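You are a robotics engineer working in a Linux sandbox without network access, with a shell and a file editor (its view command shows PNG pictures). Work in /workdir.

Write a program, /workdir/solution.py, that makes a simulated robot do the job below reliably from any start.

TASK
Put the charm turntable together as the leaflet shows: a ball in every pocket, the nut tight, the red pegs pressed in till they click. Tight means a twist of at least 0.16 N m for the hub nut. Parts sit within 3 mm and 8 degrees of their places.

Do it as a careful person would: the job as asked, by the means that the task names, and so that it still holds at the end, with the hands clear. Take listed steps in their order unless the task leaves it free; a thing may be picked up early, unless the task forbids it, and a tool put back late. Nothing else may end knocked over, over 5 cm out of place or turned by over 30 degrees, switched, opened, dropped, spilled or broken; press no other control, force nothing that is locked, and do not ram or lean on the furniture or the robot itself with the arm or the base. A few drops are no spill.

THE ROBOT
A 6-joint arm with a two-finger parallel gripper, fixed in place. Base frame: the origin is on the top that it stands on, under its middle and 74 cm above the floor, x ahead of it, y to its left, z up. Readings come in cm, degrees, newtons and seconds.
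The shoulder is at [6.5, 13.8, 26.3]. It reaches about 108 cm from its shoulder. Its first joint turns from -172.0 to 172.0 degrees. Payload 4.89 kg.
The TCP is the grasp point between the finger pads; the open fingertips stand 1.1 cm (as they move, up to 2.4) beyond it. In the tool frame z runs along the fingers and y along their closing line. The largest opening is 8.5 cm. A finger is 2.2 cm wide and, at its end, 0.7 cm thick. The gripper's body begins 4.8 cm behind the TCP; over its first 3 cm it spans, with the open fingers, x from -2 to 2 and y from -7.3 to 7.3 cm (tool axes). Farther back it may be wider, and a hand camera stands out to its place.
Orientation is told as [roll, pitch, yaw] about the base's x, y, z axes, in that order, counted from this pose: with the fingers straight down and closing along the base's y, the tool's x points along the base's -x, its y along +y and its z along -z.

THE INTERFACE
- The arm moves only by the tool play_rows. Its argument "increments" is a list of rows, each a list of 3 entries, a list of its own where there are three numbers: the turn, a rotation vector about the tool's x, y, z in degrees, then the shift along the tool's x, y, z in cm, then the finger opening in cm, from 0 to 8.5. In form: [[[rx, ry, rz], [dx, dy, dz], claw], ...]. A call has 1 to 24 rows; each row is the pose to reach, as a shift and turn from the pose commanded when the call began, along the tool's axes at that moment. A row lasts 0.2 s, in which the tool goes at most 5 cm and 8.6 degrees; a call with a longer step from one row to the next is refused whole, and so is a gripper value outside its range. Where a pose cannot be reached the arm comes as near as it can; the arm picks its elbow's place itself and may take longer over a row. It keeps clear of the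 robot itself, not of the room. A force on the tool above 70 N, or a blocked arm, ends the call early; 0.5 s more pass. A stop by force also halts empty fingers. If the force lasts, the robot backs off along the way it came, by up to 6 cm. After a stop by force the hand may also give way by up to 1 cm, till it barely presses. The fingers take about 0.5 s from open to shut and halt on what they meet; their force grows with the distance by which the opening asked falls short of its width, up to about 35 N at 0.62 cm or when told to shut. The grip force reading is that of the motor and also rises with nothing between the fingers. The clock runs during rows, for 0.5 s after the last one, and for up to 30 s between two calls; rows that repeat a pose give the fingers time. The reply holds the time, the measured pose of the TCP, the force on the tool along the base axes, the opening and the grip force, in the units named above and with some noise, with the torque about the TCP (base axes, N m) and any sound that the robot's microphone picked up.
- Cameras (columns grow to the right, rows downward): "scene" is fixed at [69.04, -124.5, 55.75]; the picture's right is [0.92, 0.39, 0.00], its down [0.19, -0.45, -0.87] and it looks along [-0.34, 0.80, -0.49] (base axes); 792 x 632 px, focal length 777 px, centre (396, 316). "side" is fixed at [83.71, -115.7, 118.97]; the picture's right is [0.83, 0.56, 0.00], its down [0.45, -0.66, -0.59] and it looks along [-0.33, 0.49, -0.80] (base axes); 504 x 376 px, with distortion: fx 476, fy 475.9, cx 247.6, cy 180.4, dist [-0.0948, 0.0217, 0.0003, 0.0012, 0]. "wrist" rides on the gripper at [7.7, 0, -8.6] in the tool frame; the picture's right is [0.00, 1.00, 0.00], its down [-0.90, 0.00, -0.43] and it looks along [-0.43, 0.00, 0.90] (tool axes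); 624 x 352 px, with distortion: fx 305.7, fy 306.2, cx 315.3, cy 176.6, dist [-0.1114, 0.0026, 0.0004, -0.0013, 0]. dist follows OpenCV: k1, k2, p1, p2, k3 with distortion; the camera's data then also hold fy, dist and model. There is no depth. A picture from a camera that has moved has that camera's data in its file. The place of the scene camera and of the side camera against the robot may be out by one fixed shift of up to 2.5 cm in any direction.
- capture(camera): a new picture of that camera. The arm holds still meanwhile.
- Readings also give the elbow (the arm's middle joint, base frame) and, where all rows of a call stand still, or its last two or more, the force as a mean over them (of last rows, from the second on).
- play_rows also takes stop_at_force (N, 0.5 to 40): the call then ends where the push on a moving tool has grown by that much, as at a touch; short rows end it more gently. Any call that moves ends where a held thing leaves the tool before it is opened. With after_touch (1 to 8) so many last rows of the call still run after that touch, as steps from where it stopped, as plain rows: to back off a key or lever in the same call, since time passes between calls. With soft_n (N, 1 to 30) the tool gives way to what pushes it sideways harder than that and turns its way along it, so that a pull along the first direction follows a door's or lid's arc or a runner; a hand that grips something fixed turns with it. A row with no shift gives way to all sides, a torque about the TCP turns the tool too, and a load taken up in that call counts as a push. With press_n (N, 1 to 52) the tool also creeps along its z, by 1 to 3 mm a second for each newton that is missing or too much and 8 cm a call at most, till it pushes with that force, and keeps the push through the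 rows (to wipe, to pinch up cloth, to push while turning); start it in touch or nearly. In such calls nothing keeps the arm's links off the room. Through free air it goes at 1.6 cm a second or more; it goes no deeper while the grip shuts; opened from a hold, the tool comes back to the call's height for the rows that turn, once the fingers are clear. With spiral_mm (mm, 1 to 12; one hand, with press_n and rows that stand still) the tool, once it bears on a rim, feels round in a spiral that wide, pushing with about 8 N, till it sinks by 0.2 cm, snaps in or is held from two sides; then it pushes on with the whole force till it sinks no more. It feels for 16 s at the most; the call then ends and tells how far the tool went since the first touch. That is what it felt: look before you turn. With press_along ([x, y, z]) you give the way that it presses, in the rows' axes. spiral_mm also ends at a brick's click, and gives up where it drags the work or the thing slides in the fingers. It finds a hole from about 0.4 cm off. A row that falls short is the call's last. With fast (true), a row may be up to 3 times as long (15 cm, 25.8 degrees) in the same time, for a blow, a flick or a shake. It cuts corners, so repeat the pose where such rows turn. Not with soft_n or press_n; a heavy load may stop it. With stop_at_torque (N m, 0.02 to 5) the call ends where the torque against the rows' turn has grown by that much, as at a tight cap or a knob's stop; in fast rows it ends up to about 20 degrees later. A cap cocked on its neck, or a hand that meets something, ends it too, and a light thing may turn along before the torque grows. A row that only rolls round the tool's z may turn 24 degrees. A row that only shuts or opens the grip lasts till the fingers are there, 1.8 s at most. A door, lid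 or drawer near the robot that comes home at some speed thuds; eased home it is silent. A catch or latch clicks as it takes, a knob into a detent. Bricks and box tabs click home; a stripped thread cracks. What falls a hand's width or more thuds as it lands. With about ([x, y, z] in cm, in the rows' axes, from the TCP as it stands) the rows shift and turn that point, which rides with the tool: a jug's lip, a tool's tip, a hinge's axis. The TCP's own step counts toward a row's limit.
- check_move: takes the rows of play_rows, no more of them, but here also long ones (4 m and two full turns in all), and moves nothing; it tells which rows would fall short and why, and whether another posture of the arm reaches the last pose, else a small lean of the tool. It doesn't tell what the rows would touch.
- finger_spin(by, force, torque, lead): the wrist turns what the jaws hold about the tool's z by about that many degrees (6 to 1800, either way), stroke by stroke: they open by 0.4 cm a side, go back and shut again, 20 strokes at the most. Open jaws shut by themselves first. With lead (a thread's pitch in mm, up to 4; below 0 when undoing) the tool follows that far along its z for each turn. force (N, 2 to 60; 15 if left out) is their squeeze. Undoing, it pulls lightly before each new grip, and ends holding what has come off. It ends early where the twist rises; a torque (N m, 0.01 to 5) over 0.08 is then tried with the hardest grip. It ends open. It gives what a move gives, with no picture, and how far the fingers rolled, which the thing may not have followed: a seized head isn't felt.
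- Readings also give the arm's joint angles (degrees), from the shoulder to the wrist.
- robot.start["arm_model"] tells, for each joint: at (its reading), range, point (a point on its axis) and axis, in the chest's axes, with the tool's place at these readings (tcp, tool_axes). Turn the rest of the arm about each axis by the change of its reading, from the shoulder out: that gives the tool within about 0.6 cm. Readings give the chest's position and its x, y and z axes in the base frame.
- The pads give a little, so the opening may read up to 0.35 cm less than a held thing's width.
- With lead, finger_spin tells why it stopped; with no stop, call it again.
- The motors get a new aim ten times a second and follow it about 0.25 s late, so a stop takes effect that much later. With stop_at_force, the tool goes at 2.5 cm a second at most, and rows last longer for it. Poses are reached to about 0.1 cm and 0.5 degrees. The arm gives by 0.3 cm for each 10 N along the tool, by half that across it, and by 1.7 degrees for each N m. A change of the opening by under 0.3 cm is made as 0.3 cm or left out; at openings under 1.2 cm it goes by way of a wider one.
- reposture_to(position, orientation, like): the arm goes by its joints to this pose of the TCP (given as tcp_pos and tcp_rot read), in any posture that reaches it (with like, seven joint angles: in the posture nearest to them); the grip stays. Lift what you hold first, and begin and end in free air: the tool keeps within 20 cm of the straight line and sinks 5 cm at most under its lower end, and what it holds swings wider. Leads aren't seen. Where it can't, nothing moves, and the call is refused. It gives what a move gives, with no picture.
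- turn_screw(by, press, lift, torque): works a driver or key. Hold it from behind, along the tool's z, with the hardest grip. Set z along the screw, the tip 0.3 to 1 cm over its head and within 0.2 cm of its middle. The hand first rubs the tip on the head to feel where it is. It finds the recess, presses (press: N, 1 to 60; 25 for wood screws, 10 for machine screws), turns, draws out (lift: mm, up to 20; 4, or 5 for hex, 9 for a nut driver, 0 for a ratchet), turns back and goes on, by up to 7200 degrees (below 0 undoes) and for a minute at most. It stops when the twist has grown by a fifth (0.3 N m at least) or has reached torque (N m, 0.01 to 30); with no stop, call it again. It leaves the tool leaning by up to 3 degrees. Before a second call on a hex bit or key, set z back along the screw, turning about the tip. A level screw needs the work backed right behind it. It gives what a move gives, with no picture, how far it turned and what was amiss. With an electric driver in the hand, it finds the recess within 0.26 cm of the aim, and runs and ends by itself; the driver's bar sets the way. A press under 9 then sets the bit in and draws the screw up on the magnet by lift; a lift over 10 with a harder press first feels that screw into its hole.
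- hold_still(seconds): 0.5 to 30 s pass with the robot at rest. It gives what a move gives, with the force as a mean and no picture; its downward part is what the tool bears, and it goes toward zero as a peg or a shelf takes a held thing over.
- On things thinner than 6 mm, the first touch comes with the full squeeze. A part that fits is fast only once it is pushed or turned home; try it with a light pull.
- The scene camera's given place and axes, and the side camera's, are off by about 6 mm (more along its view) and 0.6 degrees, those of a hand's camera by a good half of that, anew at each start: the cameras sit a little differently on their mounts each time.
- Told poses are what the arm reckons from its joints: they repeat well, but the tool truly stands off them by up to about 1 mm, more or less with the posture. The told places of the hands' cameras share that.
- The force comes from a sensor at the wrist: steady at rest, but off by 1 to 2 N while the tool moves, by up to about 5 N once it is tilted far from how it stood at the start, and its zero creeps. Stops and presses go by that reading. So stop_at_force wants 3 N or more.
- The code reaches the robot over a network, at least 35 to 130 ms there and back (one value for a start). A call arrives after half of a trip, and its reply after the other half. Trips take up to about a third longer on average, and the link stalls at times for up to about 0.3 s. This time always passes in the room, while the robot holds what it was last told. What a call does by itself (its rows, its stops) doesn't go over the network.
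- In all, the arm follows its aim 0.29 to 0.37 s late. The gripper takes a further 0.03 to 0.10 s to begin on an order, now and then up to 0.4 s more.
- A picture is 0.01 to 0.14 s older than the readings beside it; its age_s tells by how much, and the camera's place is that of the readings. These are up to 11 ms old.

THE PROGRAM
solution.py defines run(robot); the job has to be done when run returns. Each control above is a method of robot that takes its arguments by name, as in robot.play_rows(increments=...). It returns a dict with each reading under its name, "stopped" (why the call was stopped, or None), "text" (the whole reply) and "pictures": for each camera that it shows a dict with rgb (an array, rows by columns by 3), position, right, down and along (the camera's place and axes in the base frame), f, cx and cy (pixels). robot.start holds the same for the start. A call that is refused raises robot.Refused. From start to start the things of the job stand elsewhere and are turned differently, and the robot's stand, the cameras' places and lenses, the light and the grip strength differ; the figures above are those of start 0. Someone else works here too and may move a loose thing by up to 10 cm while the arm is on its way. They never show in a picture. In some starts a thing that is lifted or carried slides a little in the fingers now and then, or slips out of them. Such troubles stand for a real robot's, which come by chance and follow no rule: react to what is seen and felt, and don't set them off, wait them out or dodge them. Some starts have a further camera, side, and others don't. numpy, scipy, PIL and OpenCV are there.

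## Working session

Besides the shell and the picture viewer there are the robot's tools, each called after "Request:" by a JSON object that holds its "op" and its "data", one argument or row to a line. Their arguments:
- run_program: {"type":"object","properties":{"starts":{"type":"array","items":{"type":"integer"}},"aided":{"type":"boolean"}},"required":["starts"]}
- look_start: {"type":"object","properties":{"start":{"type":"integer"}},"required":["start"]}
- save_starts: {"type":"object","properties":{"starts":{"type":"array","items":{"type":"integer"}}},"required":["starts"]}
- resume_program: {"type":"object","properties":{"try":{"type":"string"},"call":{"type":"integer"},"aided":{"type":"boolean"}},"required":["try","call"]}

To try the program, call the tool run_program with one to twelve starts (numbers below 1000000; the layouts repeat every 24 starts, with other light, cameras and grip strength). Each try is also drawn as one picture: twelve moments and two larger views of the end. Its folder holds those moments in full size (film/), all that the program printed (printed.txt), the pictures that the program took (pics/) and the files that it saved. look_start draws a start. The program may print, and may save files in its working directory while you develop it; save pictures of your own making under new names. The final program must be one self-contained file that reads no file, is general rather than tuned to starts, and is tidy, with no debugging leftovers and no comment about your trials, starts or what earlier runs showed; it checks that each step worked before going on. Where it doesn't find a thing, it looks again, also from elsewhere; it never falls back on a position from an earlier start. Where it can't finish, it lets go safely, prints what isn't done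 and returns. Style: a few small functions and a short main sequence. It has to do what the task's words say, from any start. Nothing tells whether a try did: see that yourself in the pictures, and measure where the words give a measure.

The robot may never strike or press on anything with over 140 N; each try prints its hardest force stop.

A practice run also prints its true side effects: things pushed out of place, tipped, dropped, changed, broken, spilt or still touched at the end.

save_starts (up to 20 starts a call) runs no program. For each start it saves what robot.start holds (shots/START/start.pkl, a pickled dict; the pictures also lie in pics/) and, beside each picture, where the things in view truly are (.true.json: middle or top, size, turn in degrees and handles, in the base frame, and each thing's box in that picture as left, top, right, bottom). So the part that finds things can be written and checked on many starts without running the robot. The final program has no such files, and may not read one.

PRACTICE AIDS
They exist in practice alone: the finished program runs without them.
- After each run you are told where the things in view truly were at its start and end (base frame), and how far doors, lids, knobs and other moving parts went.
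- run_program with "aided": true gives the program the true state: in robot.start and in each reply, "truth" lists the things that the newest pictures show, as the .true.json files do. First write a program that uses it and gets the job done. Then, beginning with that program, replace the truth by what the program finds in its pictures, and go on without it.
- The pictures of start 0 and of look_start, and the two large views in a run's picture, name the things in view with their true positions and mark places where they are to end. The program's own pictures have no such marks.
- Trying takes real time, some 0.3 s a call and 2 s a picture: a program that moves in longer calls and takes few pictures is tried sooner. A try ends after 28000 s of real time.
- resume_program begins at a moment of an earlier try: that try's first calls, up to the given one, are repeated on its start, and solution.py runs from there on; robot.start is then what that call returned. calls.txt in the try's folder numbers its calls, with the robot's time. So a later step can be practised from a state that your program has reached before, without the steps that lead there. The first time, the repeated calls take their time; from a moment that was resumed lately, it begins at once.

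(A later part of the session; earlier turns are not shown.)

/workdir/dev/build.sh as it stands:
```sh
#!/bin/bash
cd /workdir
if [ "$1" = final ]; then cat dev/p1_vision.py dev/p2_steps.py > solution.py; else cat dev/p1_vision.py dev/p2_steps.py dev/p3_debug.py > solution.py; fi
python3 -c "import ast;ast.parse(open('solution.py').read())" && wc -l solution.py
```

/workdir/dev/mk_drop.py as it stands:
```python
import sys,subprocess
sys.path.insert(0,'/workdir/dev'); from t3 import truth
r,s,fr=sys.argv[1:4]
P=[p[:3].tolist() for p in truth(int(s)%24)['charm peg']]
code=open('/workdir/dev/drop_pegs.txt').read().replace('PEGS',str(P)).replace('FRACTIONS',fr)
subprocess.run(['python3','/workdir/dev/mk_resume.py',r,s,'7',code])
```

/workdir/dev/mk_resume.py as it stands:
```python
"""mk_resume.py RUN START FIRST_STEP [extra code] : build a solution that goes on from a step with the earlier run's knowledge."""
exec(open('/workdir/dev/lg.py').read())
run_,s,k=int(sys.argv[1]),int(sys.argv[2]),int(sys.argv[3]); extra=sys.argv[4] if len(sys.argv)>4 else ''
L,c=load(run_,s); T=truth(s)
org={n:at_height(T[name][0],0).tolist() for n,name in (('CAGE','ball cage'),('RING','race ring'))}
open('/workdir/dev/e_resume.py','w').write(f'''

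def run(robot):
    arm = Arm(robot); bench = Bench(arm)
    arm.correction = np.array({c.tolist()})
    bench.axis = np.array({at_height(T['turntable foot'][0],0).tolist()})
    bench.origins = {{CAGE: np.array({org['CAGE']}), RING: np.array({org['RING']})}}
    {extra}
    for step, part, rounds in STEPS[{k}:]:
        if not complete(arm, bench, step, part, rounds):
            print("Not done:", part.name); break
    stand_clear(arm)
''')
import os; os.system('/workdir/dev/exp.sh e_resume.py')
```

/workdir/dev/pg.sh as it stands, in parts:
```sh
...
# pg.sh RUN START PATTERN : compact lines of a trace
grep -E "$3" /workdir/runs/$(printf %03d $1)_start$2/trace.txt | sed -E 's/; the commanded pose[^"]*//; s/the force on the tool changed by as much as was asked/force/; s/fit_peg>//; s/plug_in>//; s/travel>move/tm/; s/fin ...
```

```bash
cd /workdir && cat > dev/sq.sh <<'E'
#!/bin/bash
# sq.sh RUN START FROM TO : compact trace between two call numbers
awk -v a=$3 -v b=$4 '{ if ($1 ~ /^[0-9]+$/) n=$1+0; if (n>=a && n<=b) print }' /workdir/runs/$(printf %03d $1)_start$2/trace.txt | sed -E 's/; the commanded pose[^"]*//; s/the force on the tool changed by as much as was asked/force/; s/fit_peg>//; s/fit_on_spindle/fos/; s/plug_in>//; s/travel>move/tm/; s/find>follow_hints>close_look>/cl>/; s/stop_at_force/saf/; s/ T \[[^]]*\]//; s/ t [0-9.]+ / /; s/\(.TRUE., //; s/stopped in row/row/' | grep -vE "${X:-PIC}" | cut -c1-${W:-165}
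E
chmod +x dev/sq.sh; grep -E "#####|snap|thud|stand_up>grasp>grip|let_go>grip" runs/027_start9/trace.txt | sed -E 's/ t [0-9.]+ / /; s/ T \[[^]]*\]//' | cut -c1-150; X="PIC|look>" dev/sq.sh 27 9 14 95
```

```text
14 fit_peg>dropping>move 3  [21.9, -63.75, 16.57] [0.1, -0.1, -87.9] F [-0.3, -0.5, 0.4] w 1.66 0.1 ['heard: thud']
##### 14 peg: the peg is not in the fingers
45 fit_peg>dropping>plug_in>press_home>move 5  [29.94, -42.64, 9.81] [-0.6, -0.2, -103.6] F [0.2, 1.3, 14.4] w 0.38 32.5 ['heard: snap']
48 fit_peg>dropping>plug_in>let_go>grip 3  [29.85, -42.52, 9.91] [-0.6, 0.1, -103.6] F [0.0, 0.0, 0.6] w 1.66 0.1 
63 fit_peg>dropping>move 3  [31.59, -79.57, 16.65] [-0.1, 0.0, -81.5] F [-0.2, -0.4, 0.4] w 1.66 0.0 ['heard: thud']
##### 63 peg: the peg is not in the fingers
94 fit_peg>dropping>plug_in>press_home>move 5  [21.84, -43.65, 9.77] [-0.3, -0.4, -63.7] F [-1.9, 2.1, 29.4] w 0.38 32.9 ['heard: snap']
97 fit_peg>dropping>plug_in>let_go>grip 3  [21.87, -43.5, 10.02] [-0.2, 0.2, -63.7] F [-0.2, 0.3, -0.4] w 1.66 0.0 
131 fit_peg>dropping>plug_in>press_home>move 5  [22.9, -51.46, 9.92] [-0.4, 0.3, -103.8] F [0.2, 0.6, 16.1] w 0.38 32.7 ['heard: snap']
134 fit_peg>dropping>plug_in>let_go>grip 3  [22.85, -51.39, 10.05] [-0.5, 0.5, -103.8] F [0.0, 0.5, 0.4] w 1.66 0.1 
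177 fit_peg>stand_up>grasp>grip 3  [26.21, -65.47, 2.59] [0.4, 0.3, -2.7] F [-0.4, 0.8, 0.7] w 1.34 30.3 
184 fit_peg>stand_up>let_go>grip 3  [34.35, -67.19, 2.69] [0.4, 0.5, 1.7] F [0.0, 0.6, 0.1] w 2.72 0.0 
209 fit_peg>stand_up>grasp>grip 3  [37.71, -67.03, 2.51] [0.1, 50.0, 1.0] F [2.3, -2.0, 2.9] w 0.38 32.5 
219 fit_peg>stand_up>let_go>grip 3  [16.69, -78.37, 5.68] [0.2, -39.7, -92.6] F [-1.3, 1.4, -0.8] w 1.66 0.1 
##### 231 peg: the peg is not in the fingers
261 fit_peg>dropping>plug_in>press_home>move 5  [30.73, -50.53, 9.82] [-0.2, 0.0, -63.1] F [-1.4, 1.3, 14.6] w 0.38 32.7 ['heard: snap']
264 fit_peg>dropping>plug_in>let_go>grip 3  [30.78, -50.5, 9.9] [-0.3, 0.3, -63.1] F [-0.2, 0.5, 0.0] w 1.66 0.1 
14 dropping>move 3  [21.9, -63.75, 16.57] [0.1, -0.1, -87.9] F [-0.3, -0.5, 0.4] w 1.66 0.1 ['heard: thud']
##### 14 peg: the peg is not in the fingers
15 recover>measure_axis>find_turntable>rise>move 5  [21.86, -63.85, 30.07] [0.1, -0.1, -87.9] F [-0.4, -0.3, -0.1] w 1.66 0.0 
     fit measure_axis platter [ 26.34 -47.02   4.66] tilt 0.0 share 0.92 moved [ 0.03 -0.04 -0.04] [[26.3, -47.0, 6.0], [4.7, 7.3], 0)] 
     inspect platter [ 26.31 -47.     4.69] tilt 0.3 [[26.3, -47.0, 6.0], [4.7, 7.3], 0)]
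     fit holes platter [ 26.31 -47.     4.7 ] tilt 0.1 share 0.99 moved [ 0. -0.  0.] [[26.3, -47.0, 6.0], [4.7, 7.3], 0)] 
     free 4
     fit measure peg [ 21.62 -80.53   0.83] tilt 0.0 share 0.93 moved [-0. -0. -0.] [[26.6, -80.9, 2.9], [0.8, 5.0], 0)] 
     measure peg [ 21.62 -80.54   0.8 ] tilt 0.0 [[26.6, -80.9, 2.9], [0.8, 5.0], 0)]
30 take>grasp>tm 2 {'saf': 8} [21.68, -80.55, 9.79] [0.2, -0.1, -88.5] F [-0.1, -0.1, 0.6] w 1.66 0.1 
31 take>grasp>move 9 {'saf': 5} [21.53, -80.51, 5.84] [-0.3, 0.1, -88.5] F [0.1, 0.2, 0.6] w 1.66 0.1 
32 take>grasp>grip 3  [21.54, -80.51, 5.83] [-0.3, 0.1, -88.5] F [0.0, 0.4, 0.6] w 0.38 32.9 
33 take>lift>move 6  [21.6, -80.52, 7.84] [-0.3, 0.1, -88.5] F [-0.4, 0.3, -0.1] w 0.38 33.2 
34 dropping>travel>rise>move 5  [21.57, -80.51, 16.63] [-0.3, 0.1, -88.5] F [-0.5, -0.2, -0.2] w 0.38 33.3 
35 dropping>tm 18  [29.72, -42.57, 16.47] [-0.2, 0.1, -103.6] F [-0.4, -0.2, -0.2] w 0.38 32.5 
36 dropping>tm 6 {'saf': 8} [29.88, -42.68, 12.23] [-0.2, 0.1, -103.6] F [-0.4, 0.0, 0.6] w 0.38 32.8 
     fit measure_hold peg [ 29.87 -42.69   7.2 ] tilt 0.1 share 0.97 moved [ 0.02  0.02 -0.  ] [[26.6, -80.9, 2.9], [0.8, 5.0], 0)] 
38 dropping>tm 3 {'saf': 8} [29.94, -42.6, 10.94] [-0.2, 0.1, -103.6] F [-0.5, 0.0, 0.6] w 0.38 32.4 
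39 dropping>settle>move 2  [29.85, -42.53, 10.94] [-0.2, 0.1, -103.6] F [-0.4, 0.0, 0.6] w 0.38 32.6 
40 dropping>settle>move 2  [29.85, -42.53, 10.94] [-0.2, 0.1, -103.6] F [-0.4, 0.0, 0.7] w 0.38 32.9 
41 dropping>press_home>lower>move 13 {'saf': 4} [29.86, -42.57, 10.47] [-0.2, 0.1, -103.5] F [-0.2, -0.1, 1.7] w 0.38 32.5 ["row 9: force"]
42 dropping>press_home>move 5  [29.92, -42.65, 10.34] [-0.7, 0.0, -103.6] F [-0.2, 0.2, 7.1] w 0.38 32.4 
43 dropping>press_home>move 5  [29.93, -42.62, 10.27] [-0.6, -0.1, -103.6] F [-0.4, -0.1, 12.8] w 0.38 32.0 
44 dropping>press_home>move 5  [29.93, -42.65, 10.13] [-0.5, -0.1, -103.6] F [0.2, 0.6, 16.1] w 0.38 32.9 
45 dropping>press_home>move 5  [29.94, -42.64, 9.81] [-0.6, -0.2, -103.6] F [0.2, 1.3, 14.4] w 0.38 32.5 ['heard: snap']
46 dropping>press_home>move 4  [29.85, -42.52, 9.91] [-0.6, 0.1, -103.5] F [0.0, -1.3, 2.4] w 0.38 32.3 
47 dropping>let_go>move 2  [29.85, -42.52, 9.92] [-0.6, 0.1, -103.6] F [-0.1, -0.6, 1.1] w 0.38 32.9 
48 dropping>let_go>grip 3  [29.85, -42.52, 9.91] [-0.6, 0.1, -103.6] F [0.0, 0.0, 0.6] w 1.66 0.1 
49 dropping>let_go>rise>move 4  [29.87, -42.54, 15.03] [-0.6, 0.1, -103.6] F [-0.2, -0.1, -0.4] w 1.66 0.1 
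     inspect platter [ 26.3  -46.97   4.67] tilt 0.5 [[26.3, -47.0, 6.0], [4.7, 7.3], 0)]
     fit holes platter [ 26.3  -46.97   4.7 ] tilt 0.0 share 0.90 moved [ 0. -0. -0.] [[26.3, -47.0, 6.0], [4.7, 7.3], 0)] 
     free 3
     fit measure peg [ 31.57 -81.11   0.75] tilt 0.1 share 0.96 moved [-0.   -0.   -0.01] [[31.6, -81.2, 2.9], [0.8, 5.0], 0)] 
     measure peg [ 31.57 -81.08   0.8 ] tilt 0.0 [[31.6, -81.2, 2.9], [0.8, 5.0], 0)]
57 take>grasp>tm 2 {'saf': 8} [31.54, -81.06, 9.85] [0.3, -0.3, -81.5] F [-0.4, -0.1, 0.8] w 1.66 0.0 
58 take>grasp>move 10 {'saf': 5} [31.63, -81.1, 5.82] [-0.1, 0.1, -82.0] F [-0.7, 0.3, 0.4] w 1.66 0.1 
59 take>grasp>grip 3  [31.62, -81.1, 5.82] [-0.1, 0.1, -82.0] F [-0.5, 0.1, 0.3] w 0.38 32.7 
60 take>lift>move 6  [31.64, -81.12, 7.77] [-0.1, 0.1, -82.0] F [-0.2, 0.2, -0.5] w 0.38 32.9 
61 dropping>rise>move 4  [31.64, -81.09, 16.65] [-0.1, 0.1, -82.0] F [-0.2, 0.2, -0.6] w 0.38 32.9 
62 dropping>move 2  [31.64, -81.1, 16.65] [-0.1, 0.1, -81.5] F [-0.2, 0.2, -0.6] w 0.38 32.7 
63 dropping>move 3  [31.59, -79.57, 16.65] [-0.1, 0.0, -81.5] F [-0.2, -0.4, 0.4] w 1.66 0.0 ['heard: thud']
##### 63 peg: the peg is not in the fingers
64 recover>measure_axis>find_turntable>rise>move 5  [31.66, -79.66, 29.98] [-0.1, 0.1, -81.5] F [-0.2, 0.2, 0.4] w 1.66 0.1 
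     fit measure_axis platter [ 26.3  -46.99   4.68] tilt 0.0 share 0.88 moved [ 0.04 -0.   -0.02] [[26.3, -47.0, 6.0], [4.7, 7.3], 0)] 
     inspect platter [ 26.3  -46.96   4.71] tilt 0.5 [[26.3, -47.0, 6.0], [4.7, 7.3], 0)]
     fit holes platter [ 26.3  -46.96   4.71] tilt 0.1 share 0.92 moved [ 0.   -0.01  0.01] [[26.3, -47.0, 6.0], [4.7, 7.3], 0)] 
     free 3
     fit measure peg [ 26.59 -80.85   0.76] tilt 0.1 share 0.89 moved [-0.    0.   -0.01] [[26.6, -80.9, 2.9], [0.8, 5.0], 0)] 
     measure peg [ 26.59 -80.82   0.8 ] tilt 0.0 [[26.6, -80.9, 2.9], [0.8, 5.0], 0)]
79 take>grasp>tm 2 {'saf': 8} [26.65, -80.84, 9.81] [-0.1, 0.4, -85.0] F [-0.7, 0.0, 0.5] w 1.66 0.1 
80 take>grasp>move 9 {'saf': 5} [26.6, -80.82, 5.77] [0.0, -0.2, -84.6] F [0.2, -0.1, 0.5] w 1.66 0.0 
81 take>grasp>grip 3  [26.59, -80.82, 5.78] [0.0, -0.2, -84.6] F [0.1, 0.1, 0.8] w 0.38 32.8 
82 take>lift>move 6  [26.57, -80.81, 7.84] [0.0, -0.2, -84.6] F [-0.2, 0.1, -0.1] w 0.38 32.4 
83 dropping>travel>rise>move 5  [26.58, -80.83, 16.63] [0.0, -0.2, -84.6] F [-0.2, -0.1, 0.1] w 0.38 33.3 
84 dropping>tm 17  [21.95, -43.41, 16.55] [0.1, -0.3, -63.7] F [-0.3, -0.5, 0.1] w 0.38 32.9 
85 dropping>tm 6 {'saf': 8} [21.94, -43.51, 12.21] [0.1, -0.3, -63.7] F [-0.1, 0.1, 0.6] w 0.38 32.6 
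     fit measure_hold peg [ 21.95 -43.48   7.23] tilt 0.1 share 1.00 moved [-0.01  0.04 -0.  ] [[22.0, -43.5, 9.3], [7.2, 11.4], 0)] 
87 dropping>tm 3 {'saf': 8} [21.87, -43.45, 10.9] [-0.2, 0.1, -63.7] F [0.0, 0.5, 0.6] w 0.38 33.7 
88 dropping>press_home>lower>move 13 {'saf': 4} [21.89, -43.5, 10.5] [-0.2, 0.1, -63.7] F [-0.2, 0.2, 1.8] w 0.38 33.3 ["row 8: force"]
89 dropping>press_home>move 5  [21.91, -43.57, 10.4] [-0.2, 0.0, -63.7] F [-0.2, 0.6, 6.7] w 0.38 33.2 
90 dropping>press_home>move 5  [21.89, -43.59, 10.31] [-0.3, 0.0, -63.7] F [-0.4, 0.3, 10.5] w 0.38 32.5 
91 dropping>press_home>move 5  [21.9, -43.61, 10.24] [-0.3, 0.0, -63.7] F [-0.7, 1.4, 17.9] w 0.38 32.8 
92 dropping>press_home>move 5  [21.85, -43.64, 10.11] [-0.3, -0.2, -63.7] F [0.3, 1.2, 20.4] w 0.38 33.6 
93 dropping>press_home>move 5  [21.86, -43.67, 10.02] [-0.4, -0.3, -63.7] F [-0.3, 0.8, 25.7] w 0.38 33.3 
94 dropping>press_home>move 5  [21.84, -43.65, 9.77] [-0.3, -0.4, -63.7] F [-1.9, 2.1, 29.4] w 0.38 32.9 ['heard: snap']
95 dropping>press_home>move 7  [21.86, -43.52, 9.86] [-0.1, 0.1, -63.7] F [0.2, 0.3, 1.0] w 0.38 32.9 
```

```bash
cd /workdir && X="PIC|look>tm|look>travel" dev/sq.sh 27 9 136 176 | grep -v "free\|holes" | cut -c1-140; echo; X="PIC" dev/sq.sh 27 9 205 252 | grep -v "recover\|free\|holes"| cut -c1-150
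```

```text
     inspect platter [ 26.32 -46.98   4.68] tilt 0.6 [[26.3, -47.0, 6.0], [4.7, 7.3], 0)]
     fit measure fallen peg [ 26.28 -65.44   0.05] tilt 1.6 share 0.89 moved [ 0.02 -0.05 -0.11] [[22.8, -51.4, 7.0], [4.9, 9.1], 1)] 
     measure fallen peg [ 26.3  -65.47   0.  ] tilt 0.0 [[22.8, -51.4, 7.0], [4.9, 9.1], 1)]
     fit measure fallen peg [ 26.24 -65.49  -0.02] tilt 0.9 share 0.80 moved [-0.01 -0.05 -0.1 ] [[22.8, -51.4, 7.0], [4.9, 9.1], 1)] 
     measure fallen peg [ 26.24 -65.48   0.  ] tilt 0.0 [[22.8, -51.4, 7.0], [4.9, 9.1], 1)]
173 stand_up>grasp>travel>rise>move 4  [26.32, -65.43, 15.01] [0.0, -0.1, -84.0] F [-0.1, 0.6, -0.5] w 2.69 0.1 
174 stand_up>grasp>tm 13  [26.26, -65.47, 15.0] [0.1, -0.2, -2.7] F [-0.1, -0.1, -0.3] w 2.69 0.0 
175 stand_up>grasp>tm 10 {'saf': 8} [26.18, -65.51, 6.59] [-0.3, 0.0, -2.7] F [0.0, 0.5, 0.5] w 2.69 0.1 
176 stand_up>grasp>move 10 {'saf': 5} [26.2, -65.47, 2.58] [0.4, 0.3, -2.7] F [-0.5, 0.3, 0.5] w 2.69 0.1 

205 stand_up>grasp>travel>rise>move 4  [34.36, -67.15, 15.04] [0.3, 0.2, -77.8] F [-0.2, 0.6, -0.2] w 1.73 0.0 
206 stand_up>grasp>tm 20  [37.69, -67.09, 14.95] [0.1, 50.1, 1.0] F [2.0, -1.8, 2.1] w 1.73 0.1 
207 stand_up>grasp>tm 10 {'saf': 8} [37.67, -67.11, 6.56] [0.1, 50.0, 1.0] F [2.0, -2.0, 2.5] w 1.73 0.2 
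208 stand_up>grasp>move 10 {'saf': 5} [37.71, -67.03, 2.52] [0.1, 50.0, 1.0] F [2.3, -1.9, 2.7] w 1.73 0.1 
209 stand_up>grasp>grip 3  [37.71, -67.03, 2.51] [0.1, 50.0, 1.0] F [2.3, -2.0, 2.9] w 0.38 32.5 
210 stand_up>lift>move 6  [37.68, -67.05, 4.49] [0.1, 50.0, 1.0] F [2.3, -1.3, 1.8] w 0.38 32.7 
211 stand_up>travel>rise>move 6  [37.76, -66.98, 16.67] [0.1, 50.0, 0.9] F [2.1, -1.8, 2.0] w 0.38 32.6 
212 stand_up>tm 23  [20.91, -76.79, 16.62] [0.1, -23.5, -74.5] F [-0.9, 1.4, -1.0] w 0.38 33.0 
213 stand_up>tm 6  [16.71, -78.35, 16.66] [0.0, -40.2, -91.9] F [-0.7, 1.3, -1.1] w 0.38 32.9 
214 stand_up>tm 11 {'saf': 8} [16.62, -78.43, 7.07] [0.0, -40.2, -91.9] F [-1.0, 1.7, -0.6] w 0.38 33.0 
     fit measure_hold peg [ 16.58 -80.22   2.28] tilt 0.2 share 0.81 moved [ 0.02  0.07 -0.06] [[22.8, -51.4, 7.0], [4.9, 9.1], 1)] 
216 stand_up>move 2  [16.64, -78.46, 6.56] [0.2, -39.7, -92.6] F [-0.9, 1.6, -0.9] w 0.38 32.9 
217 stand_up>lower>move 15 {'saf': 3} [16.66, -78.47, 5.58] [0.2, -39.8, -92.6] F [-0.9, 0.9, 0.2] w 0.38 32.8 ["row 13: force"]
218 stand_up>let_go>move 2  [16.7, -78.37, 5.67] [0.2, -39.7, -92.6] F [-1.5, 1.4, -0.5] w 0.38 32.8 
219 stand_up>let_go>grip 3  [16.69, -78.37, 5.68] [0.2, -39.7, -92.6] F [-1.3, 1.4, -0.8] w 1.66 0.1 
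220 stand_up>let_go>rise>move 6  [16.71, -78.39, 15.02] [0.2, -39.7, -92.6] F [-1.0, 1.2, -1.3] w 1.66 0.1 
     inspect platter [ 26.3  -46.97   4.67] tilt 0.8 [[26.3, -47.0, 6.0], [4.7, 7.3], 0)]
223 cl>look>tm 10  [24.56, -80.41, 14.75] [-0.1, 0.5, -92.1] F [0.2, 1.2, 0.0] w 1.66 0.0 
225 cl>look>tm 4  [16.59, -80.28, 15.03] [0.1, -0.2, -92.1] F [0.4, 0.6, -0.3] w 1.66 0.0 
226 cl>look>tm 7 {'saf': 8} [16.65, -80.22, 9.85] [0.1, -0.2, -92.1] F [0.4, 0.5, 0.3] w 1.66 0.1 
     fit measure peg [ 16.62 -80.17   0.82] tilt 0.0 share 0.96 moved [0. 0. 0.] [[22.8, -51.4, 7.0], [4.9, 9.1], 1)] 
     measure peg [ 16.62 -80.18   0.8 ] tilt 0.0 [[22.8, -51.4, 7.0], [4.9, 9.1], 1)]
228 take>grasp>tm 2 {'saf': 8} [16.65, -80.21, 9.86] [-0.1, 0.3, -91.7] F [-0.1, 0.2, 0.2] w 1.66 0.1 
229 take>grasp>move 10 {'saf': 5} [16.63, -80.14, 5.78] [0.1, -0.1, -92.1] F [-0.2, 0.3, 0.1] w 1.66 0.2 
230 take>grasp>grip 3  [16.63, -80.14, 5.79] [0.1, -0.1, -92.1] F [-0.3, 0.5, 0.5] w 0.38 33.0 
231 take>lift>move 6  [16.63, -80.11, 7.82] [0.1, -0.1, -92.1] F [-0.3, 0.1, -0.3] w 0.0 29.5 ['row 6: the held thing left the tool
##### 231 peg: the peg is not in the fingers
     fit measure_axis platter [ 26.34 -47.03   4.67] tilt 0.0 share 0.67 moved [ 0.03 -0.02 -0.03] [[26.3, -47.0, 6.0], [4.7, 7.3], 0)] 
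     inspect platter [ 26.31 -46.97   4.66] tilt 1.0 [[26.3, -47.0, 6.0], [4.7, 7.3], 0)]
243 cl>look>tm 10  [24.57, -80.42, 15.05] [-0.2, 0.0, -91.7] F [0.3, 1.0, -0.1] w 1.66 0.1 
245 cl>look>tm 4  [16.63, -80.23, 14.99] [0.0, -0.1, -92.3] F [0.0, 0.6, 0.1] w 1.66 0.0 
246 cl>look>tm 7 {'saf': 8} [16.71, -80.15, 9.86] [0.0, -0.1, -92.2] F [-0.2, 0.2, 0.3] w 1.66 0.1 
     fit measure peg [ 16.62 -80.26   0.82] tilt 0.0 share 0.94 moved [-0.   -0.   -0.01] [[22.8, -51.4, 7.0], [4.9, 9.1], 1)] 
     measure peg [ 16.62 -80.28   0.8 ] tilt 0.0 [[22.8, -51.4, 7.0], [4.9, 9.1], 1)]
248 take>grasp>tm 2 {'saf': 8} [16.5, -80.27, 9.87] [0.0, -0.1, -91.7] F [-0.2, 0.2, 0.1] w 1.66 0.0 
249 take>grasp>move 10 {'saf': 5} [16.62, -80.31, 5.82] [0.1, 0.2, -92.1] F [-0.2, 0.1, 0.2] w 1.66 0.0 
250 take>grasp>grip 3  [16.62, -80.31, 5.82] [0.1, 0.2, -92.1] F [-0.3, 0.1, 0.2] w 0.38 33.1 
251 take>lift>move 6  [16.68, -80.28, 7.79] [0.1, 0.2, -92.1] F [-0.3, 0.6, -0.3] w 0.38 32.8 
252 dropping>travel>rise>move 5  [16.71, -80.26, 16.64] [0.1, 0.2, -92.1] F [-0.3, 0.1, -0.2] w 0.38 32.3 
```

```bash
cd /workdir && python3 dev/mk_drop.py 26 9 "[None,0.97,None,0.92]"
```

```text
built
```

Request:
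{"op": "resume_program", "data": {
  "try": "runs/026_start9",
  "call": 350,
  "aided": true
}}

```text
start 9: the program ran to its end; ended at 1519 s after 385 calls; force stops 0; side effects: none; picture: runs/028_start9/film.png
truly, at the start (base frame, cm): turntable foot middle [26.3, -47.1, 4.6], turned 98.0 degrees; race ring middle [13.9, -67.8, 1.2], turned 102.0 degrees; ball cage middle [34.4, -67.2, 0.8], turned 83.0 degrees; steel ball middle [39.6, -28.7, 1.9], turned 79.0 degrees; steel ball middle [40.5, -24.6, 1.9], turned 79.0 degrees; steel ball middle [41.3, -20.5, 1.9], turned 79.0 degrees; steel ball middle [42.1, -16.4, 1.9], turned 79.0 degrees; steel ball middle [35.5, -27.9, 1.9], turned 79.0 degrees; steel ball middle [36.3, -23.8, 1.9], turned 79.0 degrees; steel ball middle [37.1, -19.7, 1.9], turned 79.0 degrees; steel ball middle [38.0, -15.6, 1.9], turned 79.0 degrees; turntable platter middle [21.6, -25.7, 1.3], turned 92.0 degrees; brass washer middle [10.1, -79.9, 2.3], turned 87.0 degrees; hub nut middle [40.6, -47.8, 0.9], turned 55.0 degrees; charm peg middle [31.6, -81.2, 2.9], turned 87.0 degrees; charm peg middle [26.6, -80.9, 2.9], turned 87.0 degrees
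truly, at the end (base frame, cm): turntable foot middle [26.3, -47.0, 4.6], turned 98.0 degrees; race ring middle [26.2, -47.1, 2.9], turned 114.0 degrees; ball cage middle [26.3, -47.1, 3.9], turned 78.0 degrees; turntable platter middle [26.3, -47.0, 6.0], turned 100.0 degrees; brass washer middle [26.3, -47.0, 7.5], turned 107.0 degrees; hub nut middle [26.3, -47.0, 8.7], turned -144.0 degrees; charm peg middle [21.7, -43.8, 7.0], turned 106.0 degrees; charm peg middle [31.0, -50.4, 7.1], turned -83.0 degrees; charm peg middle [23.1, -51.6, 7.0], turned 157.0 degrees; charm peg middle [29.5, -42.4, 7.0], turned 79.0 degrees; ring rest middle [13.9, -67.8, 0.5], turned 102.0 degrees; turntable leaflet middle [-5.9, -54.4, 13.3], turned 94.0 degrees; ball block middle [38.8, -22.1, 0.7], turned 79.0 degrees; peg block middle [20.1, -80.5, 1.3], turned 87.0 degrees
peg: the peg is not in the fingers
peg: the peg has slid in the fingers
peg: the peg is not in the fingers
```

```bash
cd /workdir; grep -E "#####|snap|thud|stand_up>grasp>grip|let_go>grip|  measure fallen" runs/028_start9/trace.txt | sed -E 's/ t [0-9.]+ / /; s/ T \[[^]]*\]//' | cut -c1-150
```

```text
20 fit_peg>dropping>plug_in>press_home>move 5  [29.82, -42.64, 9.83] [0.0, -0.6, -103.6] F [-0.9, -0.6, 9.5] w 0.38 32.8 ['heard: snap']
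23 fit_peg>dropping>plug_in>let_go>grip 3  [29.83, -42.63, 9.94] [0.0, -0.4, -103.6] F [-0.6, -0.3, 0.4] w 1.66 0.1 
##### 38 peg: the peg is not in the fingers
##### 61 peg: the peg has slid in the fingers
68 recover>put_back>let_go>grip 3  [31.58, -81.14, 5.8] [-0.1, 0.1, -81.3] F [-0.3, -0.2, 0.6] w 1.66 0.1 
##### 91 peg: the peg is not in the fingers
131 fit_peg>dropping>plug_in>press_home>move 5  [21.86, -43.7, 9.84] [0.4, 0.3, -63.2] F [-1.0, 1.1, 10.3] w 0.38 32.8 ['heard: snap']
134 fit_peg>dropping>plug_in>let_go>grip 3  [21.85, -43.6, 9.99] [0.4, 0.4, -63.2] F [-0.2, -0.3, 0.2] w 1.66 0.0 
     measure fallen peg [ 12.1  -52.6   -0.06] tilt 8.2 [('TRUE', [12.7, -52.9, 0.7], [-0.3, 1.6], 90)]
     measure fallen peg [ 12.16 -52.65  -0.08] tilt 6.9 [('TRUE', [12.7, -52.9, 0.7], [-0.3, 1.6], 90)]
169 fit_peg>stand_up>grasp>grip 3  [11.88, -52.5, 2.56] [-0.5, -7.0, -30.9] F [-0.9, 0.8, 0.0] w 1.34 30.6 
176 fit_peg>stand_up>let_go>grip 3  [34.44, -67.19, 2.73] [-0.1, -0.1, 1.7] F [-0.2, 0.6, -0.1] w 2.72 0.0 
     measure fallen peg [ 34.31 -67.47   0.  ] tilt 0.0 [('TRUE', [35.0, -67.5, 0.7], [-0.1, 1.5], 90)]
     measure fallen peg [ 34.33 -67.48   0.  ] tilt 0.0 [('TRUE', [35.0, -67.5, 0.7], [-0.1, 1.5], 90)]
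201 fit_peg>stand_up>grasp>grip 3  [37.65, -67.39, 2.56] [-0.2, 49.9, 1.5] F [2.2, -1.9, 3.3] w 0.38 32.9 
211 fit_peg>stand_up>let_go>grip 3  [16.64, -78.46, 5.62] [-0.3, -40.1, -91.9] F [-1.1, 1.1, -0.6] w 1.66 0.1 
235 fit_peg>dropping>plug_in>press_home>move 5  [22.97, -51.49, 9.81] [0.0, -0.6, -102.6] F [-0.3, 0.2, 14.4] w 0.38 33.6 ['heard: snap']
238 fit_peg>dropping>plug_in>let_go>grip 3  [23.0, -51.43, 10.01] [-0.2, -0.5, -102.6] F [-0.3, 0.2, -0.1] w 1.66 0.1 
     measure fallen peg None
     measure fallen peg None
     measure fallen peg [ 22.04 -49.64   5.49] tilt 6.1 [('TRUE', [22.6, -50.1, 6.2], [5.3, 7.1], 90)]
298 fit_peg>stand_up>grasp>grip 3  [21.75, -49.72, 8.11] [4.4, -4.8, -36.1] F [-0.5, 0.5, 0.6] w 1.34 30.7 
305 fit_peg>stand_up>let_go>grip 3  [34.34, -67.24, 2.78] [0.4, -0.5, 1.3] F [-0.3, 0.9, 0.4] w 2.72 0.1 
     measure fallen peg [ 34.37 -67.26   0.  ] tilt 0.0 [('TRUE', [35.1, -67.3, 0.7], [-0.2, 1.6], 90)]
     measure fallen peg [ 34.4  -67.23   0.  ] tilt 0.0 [('TRUE', [35.1, -67.3, 0.7], [-0.2, 1.6], 90)]
338 fit_peg>stand_up>grasp>grip 3  [37.78, -67.1, 2.47] [0.6, 49.8, 2.4] F [1.8, -1.4, 2.8] w 0.38 33.2 
352 fit_peg>stand_up>let_go>grip 3  [16.64, -78.36, 5.78] [0.2, -39.8, -92.3] F [-1.3, 1.6, -1.2] w 1.66 0.1 
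378 fit_peg>dropping>plug_in>press_home>move 5  [30.93, -50.67, 9.78] [0.0, -0.3, -61.3] F [-0.7, 0.7, 28.2] w 0.38 32.7 ['heard: snap']
381 fit_peg>dropping>plug_in>let_go>grip 3  [30.89, -50.41, 9.76] [0.1, 0.5, -61.3] F [-0.1, 0.4, 0.2] w 1.66 0.0 
```

```bash
cd /workdir && dev/build.sh; cat > dev/sum.sh <<'E'
#!/bin/bash
# sum.sh RUN : troubles per start
for d in /workdir/runs/$(printf %03d $1)_start*; do echo "== $(basename $d) snaps $(grep -c 'heard: snap' $d/trace.txt) thuds $(grep -c 'heard: thud' $d/trace.txt) spirals $(grep -c spiral_mm $d/trace.txt) tight $(grep -c 'rose to the torque' $d/trace.txt) pegtries $(grep -c 'press_home>lower' $d/trace.txt) surveys $(( $(grep -c 'PIC.*survey' $d/trace.txt) / 8 ))"; grep "#####" $d/trace.txt | cut -c7-90; done
E
chmod +x dev/sum.sh
```

```text
1163 solution.py
```

Request:
{"op": "run_program", "data": {
  "starts": [1,3,4,5,6,7,10,11],
  "aided": true
}}

```text
start 1: the program ran to its end; ended at 1093 s after 543 calls; force stops 0; side effects: none; picture: runs/029_start1/film.png
truly, at the start (base frame, cm): turntable foot middle [27.1, -46.7, 4.6], turned 75.0 degrees; race ring middle [21.4, -68.1, 1.2], turned 103.0 degrees; ball cage middle [41.1, -67.8, 0.8], turned 100.0 degrees; steel ball middle [39.5, -29.6, 1.9], turned 63.0 degrees; steel ball middle [41.5, -25.8, 1.9], turned 63.0 degrees; steel ball middle [43.4, -22.1, 1.9], turned 63.0 degrees; steel ball middle [45.3, -18.4, 1.9], turned 63.0 degrees; steel ball middle [35.8, -27.6, 1.9], turned 63.0 degrees; steel ball middle [37.7, -23.9, 1.9], turned 63.0 degrees; steel ball middle [39.6, -20.2, 1.9], turned 63.0 degrees; steel ball middle [41.6, -16.4, 1.9], turned 63.0 degrees; turntable platter middle [19.2, -26.5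, 1.3], turned 86.0 degrees; brass washer middle [14.4, -86.0, 2.3], turned 104.0 degrees; hub nut middle [40.6, -53.5, 0.9], turned 105.0 degrees; charm peg middle [35.3, -80.8, 2.9], turned 104.0 degrees; charm peg middle [30.4, -82.0, 2.9], turned 104.0 degrees
truly, at the end (base frame, cm): turntable foot middle [27.1, -46.7, 4.6], turned 74.0 degrees; race ring middle [27.1, -46.7, 2.9], turned 106.0 degrees; ball cage middle [27.0, -46.7, 3.9], turned 79.0 degrees; steel ball middle [31.3, -47.5, 3.9], turned 88.0 degrees; steel ball middle [22.8, -45.9, 3.9], turned 85.0 degrees; steel ball middle [24.6, -43.0, 3.9], turned 29.0 degrees; steel ball middle [26.2, -51.0, 3.9], turned 20.0 degrees; steel ball middle [27.8, -42.4, 3.9], turned 46.0 degrees; steel ball middle [30.7, -44.2, 3.9], turned 0.0 degrees; steel ball middle [23.4, -49.1, 3.9], turned -7.0 degrees; steel ball middle [29.5, -50.3, 3.9], turned 27.0 degrees; turntable platter middle [27.1, -46.6, 6.0], turned 95.0 degrees; brass washer middle [27.1, -46.6, 7.5], turned 121.0 degrees; hub nut middle [27.1, -46.7, 8.7], turned -51.0 degrees; charm peg middle [30.7, -42.4, 7.0], turned 79.0 degrees; charm peg middle [22.8, -43.1, 7.1], turned 120.0 degrees
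peg: the peg has slid in the fingers
peg: the peg has slid in the fingers

start 3: the program ran to its end; ended at 1873 s after 915 calls; force stops 0; side effects: none; picture: runs/029_start3/film.png
truly, at the start (base frame, cm): turntable foot middle [21.4, -47.1, 4.6], turned 84.0 degrees; race ring middle [11.7, -64.6, 1.2], turned 100.0 degrees; ball cage middle [35.4, -64.5, 0.8], turned 95.0 degrees; steel ball middle [37.6, -42.1, 1.9], turned 88.0 degrees; steel ball middle [37.8, -37.9, 1.9], turned 88.0 degrees; steel ball middle [37.9, -33.7, 1.9], turned 88.0 degrees; steel ball middle [38.0, -29.5, 1.9], turned 88.0 degrees; steel ball middle [33.4, -42.0, 1.9], turned 88.0 degrees; steel ball middle [33.6, -37.8, 1.9], turned 88.0 degrees; steel ball middle [33.7, -33.6, 1.9], turned 88.0 degrees; steel ball middle [33.8, -29.4, 1.9], turned 88.0 degrees; turntable platter middle [21.7, -27.1, 1.3], turned 93.0 degrees; brass washer middle [14.9, -86.5, 2.3], turned 109.0 degrees; hub nut middle [42.4, -51.7, 0.9], turned 59.0 degrees; charm peg middle [35.3, -79.5, 2.9], turned 109.0 degrees; charm peg middle [30.5, -81.2, 2.9], turned 109.0 degrees
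truly, at the end (base frame, cm): turntable foot middle [21.4, -47.1, 4.6], turned 84.0 degrees; race ring middle [21.3, -47.2, 2.9], turned 109.0 degrees; ball cage middle [21.4, -47.1, 3.9], turned 83.0 degrees; steel ball middle [21.9, -42.7, 3.9], turned 68.0 degrees; steel ball middle [17.0, -46.5, 3.9], turned 110.0 degrees; steel ball middle [24.1, -50.5, 3.9], turned 67.0 degrees; steel ball middle [20.9, -51.4, 3.9], turned 46.0 degrees; steel ball middle [24.9, -44.4, 3.9], turned 129.0 degrees; steel ball middle [25.7, -47.6, 3.9], turned -163.0 degrees; steel ball middle [18.6, -43.6, 3.9], turned 67.0 degrees; steel ball middle [17.9, -49.8, 3.9], turned 38.0 degrees; turntable platter middle [21.4, -47.1, 6.0], turned 91.0 degrees; brass washer middle [21.4, -47.1, 7.5], turned 113.0 degrees; hub nut middle [21.4, -47.1, 8.7], turned 117.0 degrees; charm peg middle [25.3, -43.1, 7.0], turned 79.0 degrees; charm peg middle [17.4, -43.2, 7.0], turned 122.0 degrees
peg: the peg is not in the fingers
peg: the fingers did not get down to the fallen peg
peg: the arm did not get through
peg: the arm did not get through
peg: the arm did not get through
peg: the arm did not get through
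peg: the fingers did not get down to the fallen peg
peg: the arm did not get through
peg: the arm did not get through
peg: the arm did not get through
peg: the arm did not get through
peg: the arm did not get through
peg: the arm did not get through
peg: the arm did not get through
peg: the arm did not get through
peg: the arm did not get through
Not done: peg

start 4: the program ran to its end; ended at 229 s after 174 calls; force stops 0; side effects: none; picture: runs/029_start4/film.png
truly, at the start (base frame, cm): turntable foot middle [27.5, -48.0, 4.6], turned 88.0 degrees; race ring middle [17.4, -65.1, 1.2], turned 80.0 degrees; ball cage middle [38.7, -64.7, 0.8], turned 91.0 degrees; steel ball middle [46.0, -31.0, 1.9], turned 107.0 degrees; steel ball middle [44.8, -27.0, 1.9], turned 107.0 degrees; steel ball middle [43.6, -22.9, 1.9], turned 107.0 degrees; steel ball middle [42.4, -18.9, 1.9], turned 107.0 degrees; steel ball middle [42.0, -32.2, 1.9], turned 107.0 degrees; steel ball middle [40.8, -28.2, 1.9], turned 107.0 degrees; steel ball middle [39.6, -24.1, 1.9], turned 107.0 degrees; steel ball middle [38.4, -20.1, 1.9], turned 107.0 degrees; turntable platter middle [21.8, -27.4, 1.3], turned 64.0 degrees; brass washer middle [15.0, -82.5, 2.3], turned 102.0 degrees; hub nut middle [42.0, -43.3, 0.9], turned 54.0 degrees; charm peg middle [36.0, -78.1, 2.9], turned 102.0 degrees; charm peg middle [31.1, -79.1, 2.9], turned 102.0 degrees
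truly, at the end (base frame, cm): turntable foot middle [27.5, -48.0, 4.6], turned 88.0 degrees; race ring middle [17.4, -65.1, 1.2], turned 80.0 degrees; ball cage middle [38.7, -64.7, 0.8], turned 91.0 degrees; steel ball middle [46.0, -31.0, 1.9], turned 107.0 degrees; steel ball middle [44.8, -27.0, 1.9], turned 107.0 degrees; steel ball middle [43.6, -22.9, 1.9], turned 107.0 degrees; steel ball middle [42.4, -18.9, 1.9], turned 107.0 degrees; steel ball middle [42.0, -32.2, 1.9], turned 107.0 degrees; steel ball middle [40.8, -28.2, 1.9], turned 107.0 degrees; steel ball middle [39.6, -24.1, 1.9], turned 107.0 degrees; steel ball middle [38.4, -20.1, 1.9], turned 107.0 degrees; turntable platter middle [21.8, -27.4, 1.3], turned 64.0 degrees; brass washer middle [15.0, -82.5, 2.3], turned 102.0 degrees; hub nut middle [42.0, -43.3, 0.9], turned 54.0 degrees; charm peg middle [36.0, -78.1, 2.9], turned 102.0 degrees; charm peg middle [31.1, -79.1, 2.9], turned 102.0 degrees
foot: the turntable was not found
foot: the turntable was not found
foot: the turntable was not found
foot: the turntable was not found
foot: the turntable was not found
foot: the ball cage was not found
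Not done: race ring, ball cage, ball, platter, washer, hub nut, peg

start 5: the program ran to its end; ended at 1016 s after 522 calls; force stops 0; side effects: none; picture: runs/029_start5/film.png
truly, at the start (base frame, cm): turntable foot middle [23.3, -49.2, 4.6], turned 99.0 degrees; race ring middle [19.6, -66.6, 1.2], turned 77.0 degrees; ball cage middle [42.3, -65.0, 0.8], turned 87.0 degrees; steel ball middle [39.4, -28.3, 1.9], turned 97.0 degrees; steel ball middle [38.9, -24.2, 1.9], turned 97.0 degrees; steel ball middle [38.4, -20.0, 1.9], turned 97.0 degrees; steel ball middle [37.9, -15.8, 1.9], turned 97.0 degrees; steel ball middle [35.3, -28.8, 1.9], turned 97.0 degrees; steel ball middle [34.7, -24.7, 1.9], turned 97.0 degrees; steel ball middle [34.2, -20.5, 1.9], turned 97.0 degrees; steel ball middle [33.7, -16.3, 1.9], turned 97.0 degrees; turntable platter middle [20.8, -29.9, 1.3], turned 84.0 degrees; brass washer middle [24.3, -83.1, 2.3], turned 96.0 degrees; hub nut middle [37.9, -35.7, 0.9], turned 125.0 degrees; charm peg middle [45.7, -80.9, 2.9], turned 96.0 degrees; charm peg middle [40.7, -81.4, 2.9], turned 96.0 degrees
truly, at the end (base frame, cm): turntable foot middle [23.3, -49.2, 4.6], turned 99.0 degrees; race ring middle [23.2, -49.1, 2.9], turned 84.0 degrees; ball cage middle [23.3, -49.1, 3.9], turned 72.0 degrees; turntable platter middle [23.3, -49.1, 6.0], turned 82.0 degrees; brass washer middle [23.3, -49.1, 7.5], turned 93.0 degrees; hub nut middle [23.3, -49.2, 8.7], turned 176.0 degrees; charm peg middle [27.8, -45.8, 7.0], turned 50.0 degrees; charm peg middle [19.9, -44.6, 7.0], turned 92.0 degrees; charm peg middle [18.8, -52.5, 7.0], turned 57.0 degrees; charm peg middle [26.7, -53.6, 7.0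], turned 96.0 degrees; ring rest middle [19.7, -66.5, 0.5], turned 77.0 degrees; turntable leaflet middle [-2.7, -56.7, 13.3], turned 79.0 degrees; ball block middle [36.3, -22.5, 0.7], turned 97.0 degrees; peg block middle [34.2, -82.1, 1.3], turned 96.0 degrees

start 6: the program ran to its end; ended at 927 s after 462 calls; force stops 0; side effects: none; picture: runs/029_start6/film.png
truly, at the start (base frame, cm): turntable foot middle [24.7, -48.8, 4.6], turned 105.0 degrees; race ring middle [13.9, -67.4, 1.2], turned 101.0 degrees; ball cage middle [35.4, -67.3, 0.8], turned 95.0 degrees; steel ball middle [45.0, -39.0, 1.9], turned 97.0 degrees; steel ball middle [44.5, -34.8, 1.9], turned 97.0 degrees; steel ball middle [44.0, -30.7, 1.9], turned 97.0 degrees; steel ball middle [43.5, -26.5, 1.9], turned 97.0 degrees; steel ball middle [40.8, -39.5, 1.9], turned 97.0 degrees; steel ball middle [40.3, -35.3, 1.9], turned 97.0 degrees; steel ball middle [39.8, -31.1, 1.9], turned 97.0 degrees; steel ball middle [39.3, -27.0, 1.9], turned 97.0 degrees; turntable platter middle [26.0, -24.3, 1.3], turned 90.0 degrees; brass washer middle [24.8, -80.7, 2.3], turned 81.0 degrees; hub nut middle [38.5, -47.1, 0.9], turned 83.0 degrees; charm peg middle [46.0, -84.1, 2.9], turned 81.0 degrees; charm peg middle [41.1, -83.3, 2.9], turned 81.0 degrees
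truly, at the end (base frame, cm): turntable foot middle [24.7, -48.8, 4.6], turned 105.0 degrees; race ring middle [24.7, -48.8, 2.9], turned 114.0 degrees; ball cage middle [24.7, -48.8, 3.9], turned 88.0 degrees; steel ball middle [24.9, -44.3, 3.9], turned 70.0 degrees; steel ball middle [20.3, -48.6, 3.9], turned 124.0 degrees; steel ball middle [24.6, -53.1, 3.9], turned 65.0 degrees; steel ball middle [28.0, -45.7, 3.9], turned 47.0 degrees; steel ball middle [29.1, -48.9, 3.9], turned 133.0 degrees; steel ball middle [21.6, -51.7, 3.9], turned 43.0 degrees; turntable platter middle [24.7, -48.7, 6.0], turned 78.0 degrees; brass washer middle [24.7, -48.7, 7.5], turned 70.0 degrees; hub nut middle [24.7, -48.8, 8.7], turned -111.0 degrees; charm peg middle [27.8, -53.4, 7.0], turned 72.0 degrees; charm peg middle [29.4, -45.7, 7.0], turned 36.0 degrees; charm peg middle [20.0, -51.8, 7.0], turned 36.0 degrees; charm peg middle [21.7, -44.0, 7.0], turned 81.0 degrees
ball: the ball cage is not in its seat

start 7: the program ran to its end; ended at 1890 s after 881 calls; force stops 0; side effects: none; picture: runs/029_start7/film.png
truly, at the start (base frame, cm): turntable foot middle [28.2, -49.1, 4.6], turned 85.0 degrees; race ring middle [22.6, -66.2, 1.2], turned 93.0 degrees; ball cage middle [36.6, -68.3, 0.8], turned 94.0 degrees; steel ball middle [45.1, -32.7, 1.9], turned 115.0 degrees; steel ball middle [43.3, -28.9, 1.9], turned 115.0 degrees; steel ball middle [41.6, -25.1, 1.9], turned 115.0 degrees; steel ball middle [39.8, -21.2, 1.9], turned 115.0 degrees; steel ball middle [41.2, -34.5, 1.9], turned 115.0 degrees; steel ball middle [39.5, -30.6, 1.9], turned 115.0 degrees; steel ball middle [37.7, -26.8, 1.9], turned 115.0 degrees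; steel ball middle [36.0, -23.0, 1.9], turned 115.0 degrees; turntable platter middle [20.9, -29.2, 1.3], turned 78.0 degrees; brass washer middle [11.7, -84.9, 2.3], turned 104.0 degrees; hub nut middle [40.1, -56.4, 0.9], turned 76.0 degrees; charm peg middle [32.6, -79.9, 2.9], turned 104.0 degrees; charm peg middle [27.7, -81.1, 2.9], turned 104.0 degrees
truly, at the end (base frame, cm): turntable foot middle [28.2, -49.1, 4.6], turned 85.0 degrees; race ring middle [28.2, -49.1, 2.9], turned 101.0 degrees; ball cage middle [28.3, -49.1, 3.9], turned 90.0 degrees; steel ball middle [32.7, -49.1, 3.9], turned 138.0 degrees; steel ball middle [23.8, -49.2, 3.9], turned 147.0 degrees; steel ball middle [28.3, -53.5, 3.9], turned 68.0 degrees; steel ball middle [31.4, -52.2, 3.9], turned 92.0 degrees; steel ball middle [31.4, -45.9, 3.9], turned 63.0 degrees; steel ball middle [25.2, -52.2, 3.9], turned 63.0 degrees; steel ball middle [25.2, -46.0, 3.9], turned 104.0 degrees; steel ball middle [28.3, -44.7, 3.9], turned 91.0 degrees; turntable platter middle [28.3, -49.1, 6.0], turned 85.0 degrees; brass washer middle [28.3, -49.1, 7.5], turned 124.0 degrees; hub nut middle [28.2, -49.1, 8.7], turned -74.0 degrees; charm peg middle [32.5, -45.5, 7.0], turned 70.0 degrees; charm peg middle [24.7, -44.8, 7.0], turned 113.0 degrees
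peg: the peg is not in the fingers
peg: the fingers did not get down to the fallen peg
peg: the fingers did not get down to the fallen peg
peg: the fingers did not get down to the fallen peg
peg: the fingers did not get down to the fallen peg
peg: the fingers did not get down to the fallen peg
peg: the fingers did not get down to the fallen peg
peg: the fingers did not get down to the fallen peg
peg: the fingers did not get down to the fallen peg
peg: the fingers did not get down to the fallen peg
peg: the fingers did not get down to the fallen peg
peg: the fingers did not get down to the fallen peg
peg: the fingers did not get down to the fallen peg
peg: the fingers did not get down to the fallen peg
peg: the fingers did not get down to the fallen peg
peg: the fingers did not get down to the fallen peg
Not done: peg

start 10: the program ran to its end; ended at 985 s after 498 calls; force stops 0; side effects: none; picture: runs/029_start10/film.png
truly, at the start (base frame, cm): turntable foot middle [24.8, -48.5, 4.6], turned 103.0 degrees; race ring middle [19.0, -68.3, 1.2], turned 89.0 degrees; ball cage middle [38.4, -67.0, 0.8], turned 75.0 degrees; steel ball middle [38.8, -34.8, 1.9], turned 89.0 degrees; steel ball middle [38.9, -30.6, 1.9], turned 89.0 degrees; steel ball middle [39.0, -26.4, 1.9], turned 89.0 degrees; steel ball middle [39.0, -22.2, 1.9], turned 89.0 degrees; steel ball middle [34.6, -34.7, 1.9], turned 89.0 degrees; steel ball middle [34.7, -30.5, 1.9], turned 89.0 degrees; steel ball middle [34.8, -26.3, 1.9], turned 89.0 degrees; steel ball middle [34.8, -22.1, 1.9], turned 89.0 degrees; turntable platter middle [22.0, -29.4, 1.3], turned 84.0 degrees; brass washer middle [16.7, -80.9, 2.3], turned 83.0 degrees; hub nut middle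 [44.2, -47.8, 0.9], turned 61.0 degrees; charm peg middle [38.0, -83.7, 2.9], turned 83.0 degrees; charm peg middle [33.0, -83.0, 2.9], turned 83.0 degrees
truly, at the end (base frame, cm): turntable foot middle [20.8, -51.8, 4.6], turned 102.0 degrees; race ring middle [20.7, -51.8, 2.9], turned 93.0 degrees; ball cage middle [20.8, -51.8, 3.9], turned 63.0 degrees; steel ball middle [19.4, -47.6, 3.9], turned 66.0 degrees; steel ball middle [22.3, -55.9, 3.9], turned 65.0 degrees; steel ball middle [16.7, -53.2, 3.9], turned 9.0 degrees; steel ball middle [24.8, -53.7, 3.9], turned 101.0 degrees; steel ball middle [25.0, -50.4, 3.9], turned 23.0 degrees; steel ball middle [22.8, -47.8, 3.9], turned 62.0 degrees; steel ball middle [18.9, -55.7, 3.9], turned 42.0 degrees; turntable platter middle [20.8, -51.8, 6.0], turned 81.0 degrees; brass washer middle [20.8, -51.8, 7.5], turned 73.0 degrees; hub nut middle [20.8, -51.8, 8.7], turned 110.0 degrees; charm peg middle [25.4, -48.5, 7.0], turned 40.0 degrees; charm peg middle [17.6, -47.2, 7.0], turned 86.0 degrees; charm peg middle [16.3, -55.1, 7.0], turned 52.0 degrees
foot: the turntable is not where it was
peg: the peg is not in the fingers

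start 11: the program ran to its end; ended at 1609 s after 766 calls; force stops 0; side effects: none; picture: runs/029_start11/film.png
truly, at the start (base frame, cm): turntable foot middle [28.3, 40.9, 4.6], turned -136.0 degrees; race ring middle [48.9, 45.2, 1.2], turned -142.0 degrees; ball cage middle [32.5, 58.9, 0.8], turned -136.0 degrees; steel ball middle [7.8, 40.9, 1.9], turned -112.0 degrees; steel ball middle [6.3, 37.0, 1.9], turned -112.0 degrees; steel ball middle [4.7, 33.1, 1.9], turned -112.0 degrees; steel ball middle [3.2, 29.2, 1.9], turned -112.0 degrees; steel ball middle [11.7, 39.3, 1.9], turned -112.0 degrees; steel ball middle [10.2, 35.4, 1.9], turned -112.0 degrees; steel ball middle [8.6, 31.5, 1.9], turned -112.0 degrees; steel ball middle [7.1, 27.6, 1.9], turned -112.0 degrees; turntable platter middle [17.5, 16.2, 1.3], turned -126.0 degrees; brass washer middle [51.3, 58.6, 2.3], turned -162.0 degrees; hub nut middle [23.4, 52.0, 0.9], turned -113.0 degrees; charm peg middle [44.8, 79.1, 2.9], turned -162.0 degrees; charm peg middle [46.3, 74.3, 2.9], turned -162.0 degrees
truly, at the end (base frame, cm): turntable foot middle [28.3, 40.9, 4.6], turned -136.0 degrees; race ring middle [28.4, 40.9, 2.9], turned -133.0 degrees; ball cage middle [28.3, 40.8, 3.9], turned -146.0 degrees; steel ball middle [24.6, 38.4, 3.9], turned -135.0 degrees; steel ball middle [25.8, 44.5, 3.9], turned -85.0 degrees; steel ball middle [31.9, 43.3, 3.9], turned -136.0 degrees; steel ball middle [30.8, 37.2, 3.9], turned -84.0 degrees; steel ball middle [32.6, 40.0, 3.9], turned -160.0 degrees; steel ball middle [24.0, 41.7, 3.9], turned -158.0 degrees; steel ball middle [29.1, 45.1, 3.9], turned -117.0 degrees; steel ball middle [27.4, 36.5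, 3.9], turned -117.0 degrees; turntable platter middle [28.3, 40.9, 6.0], turned -101.0 degrees; brass washer middle [28.3, 40.9, 7.5], turned -155.0 degrees; hub nut middle [28.3, 40.9, 8.7], turned 69.0 degrees; charm peg middle [44.9, 80.6, 2.1], turned -110.0 degrees; charm peg middle [23.7, 37.7, 7.0], turned -168.0 degrees
platter: the platter is not in the fingers
peg: the peg is not in the fingers
peg: the peg was not found
Not done: peg
```

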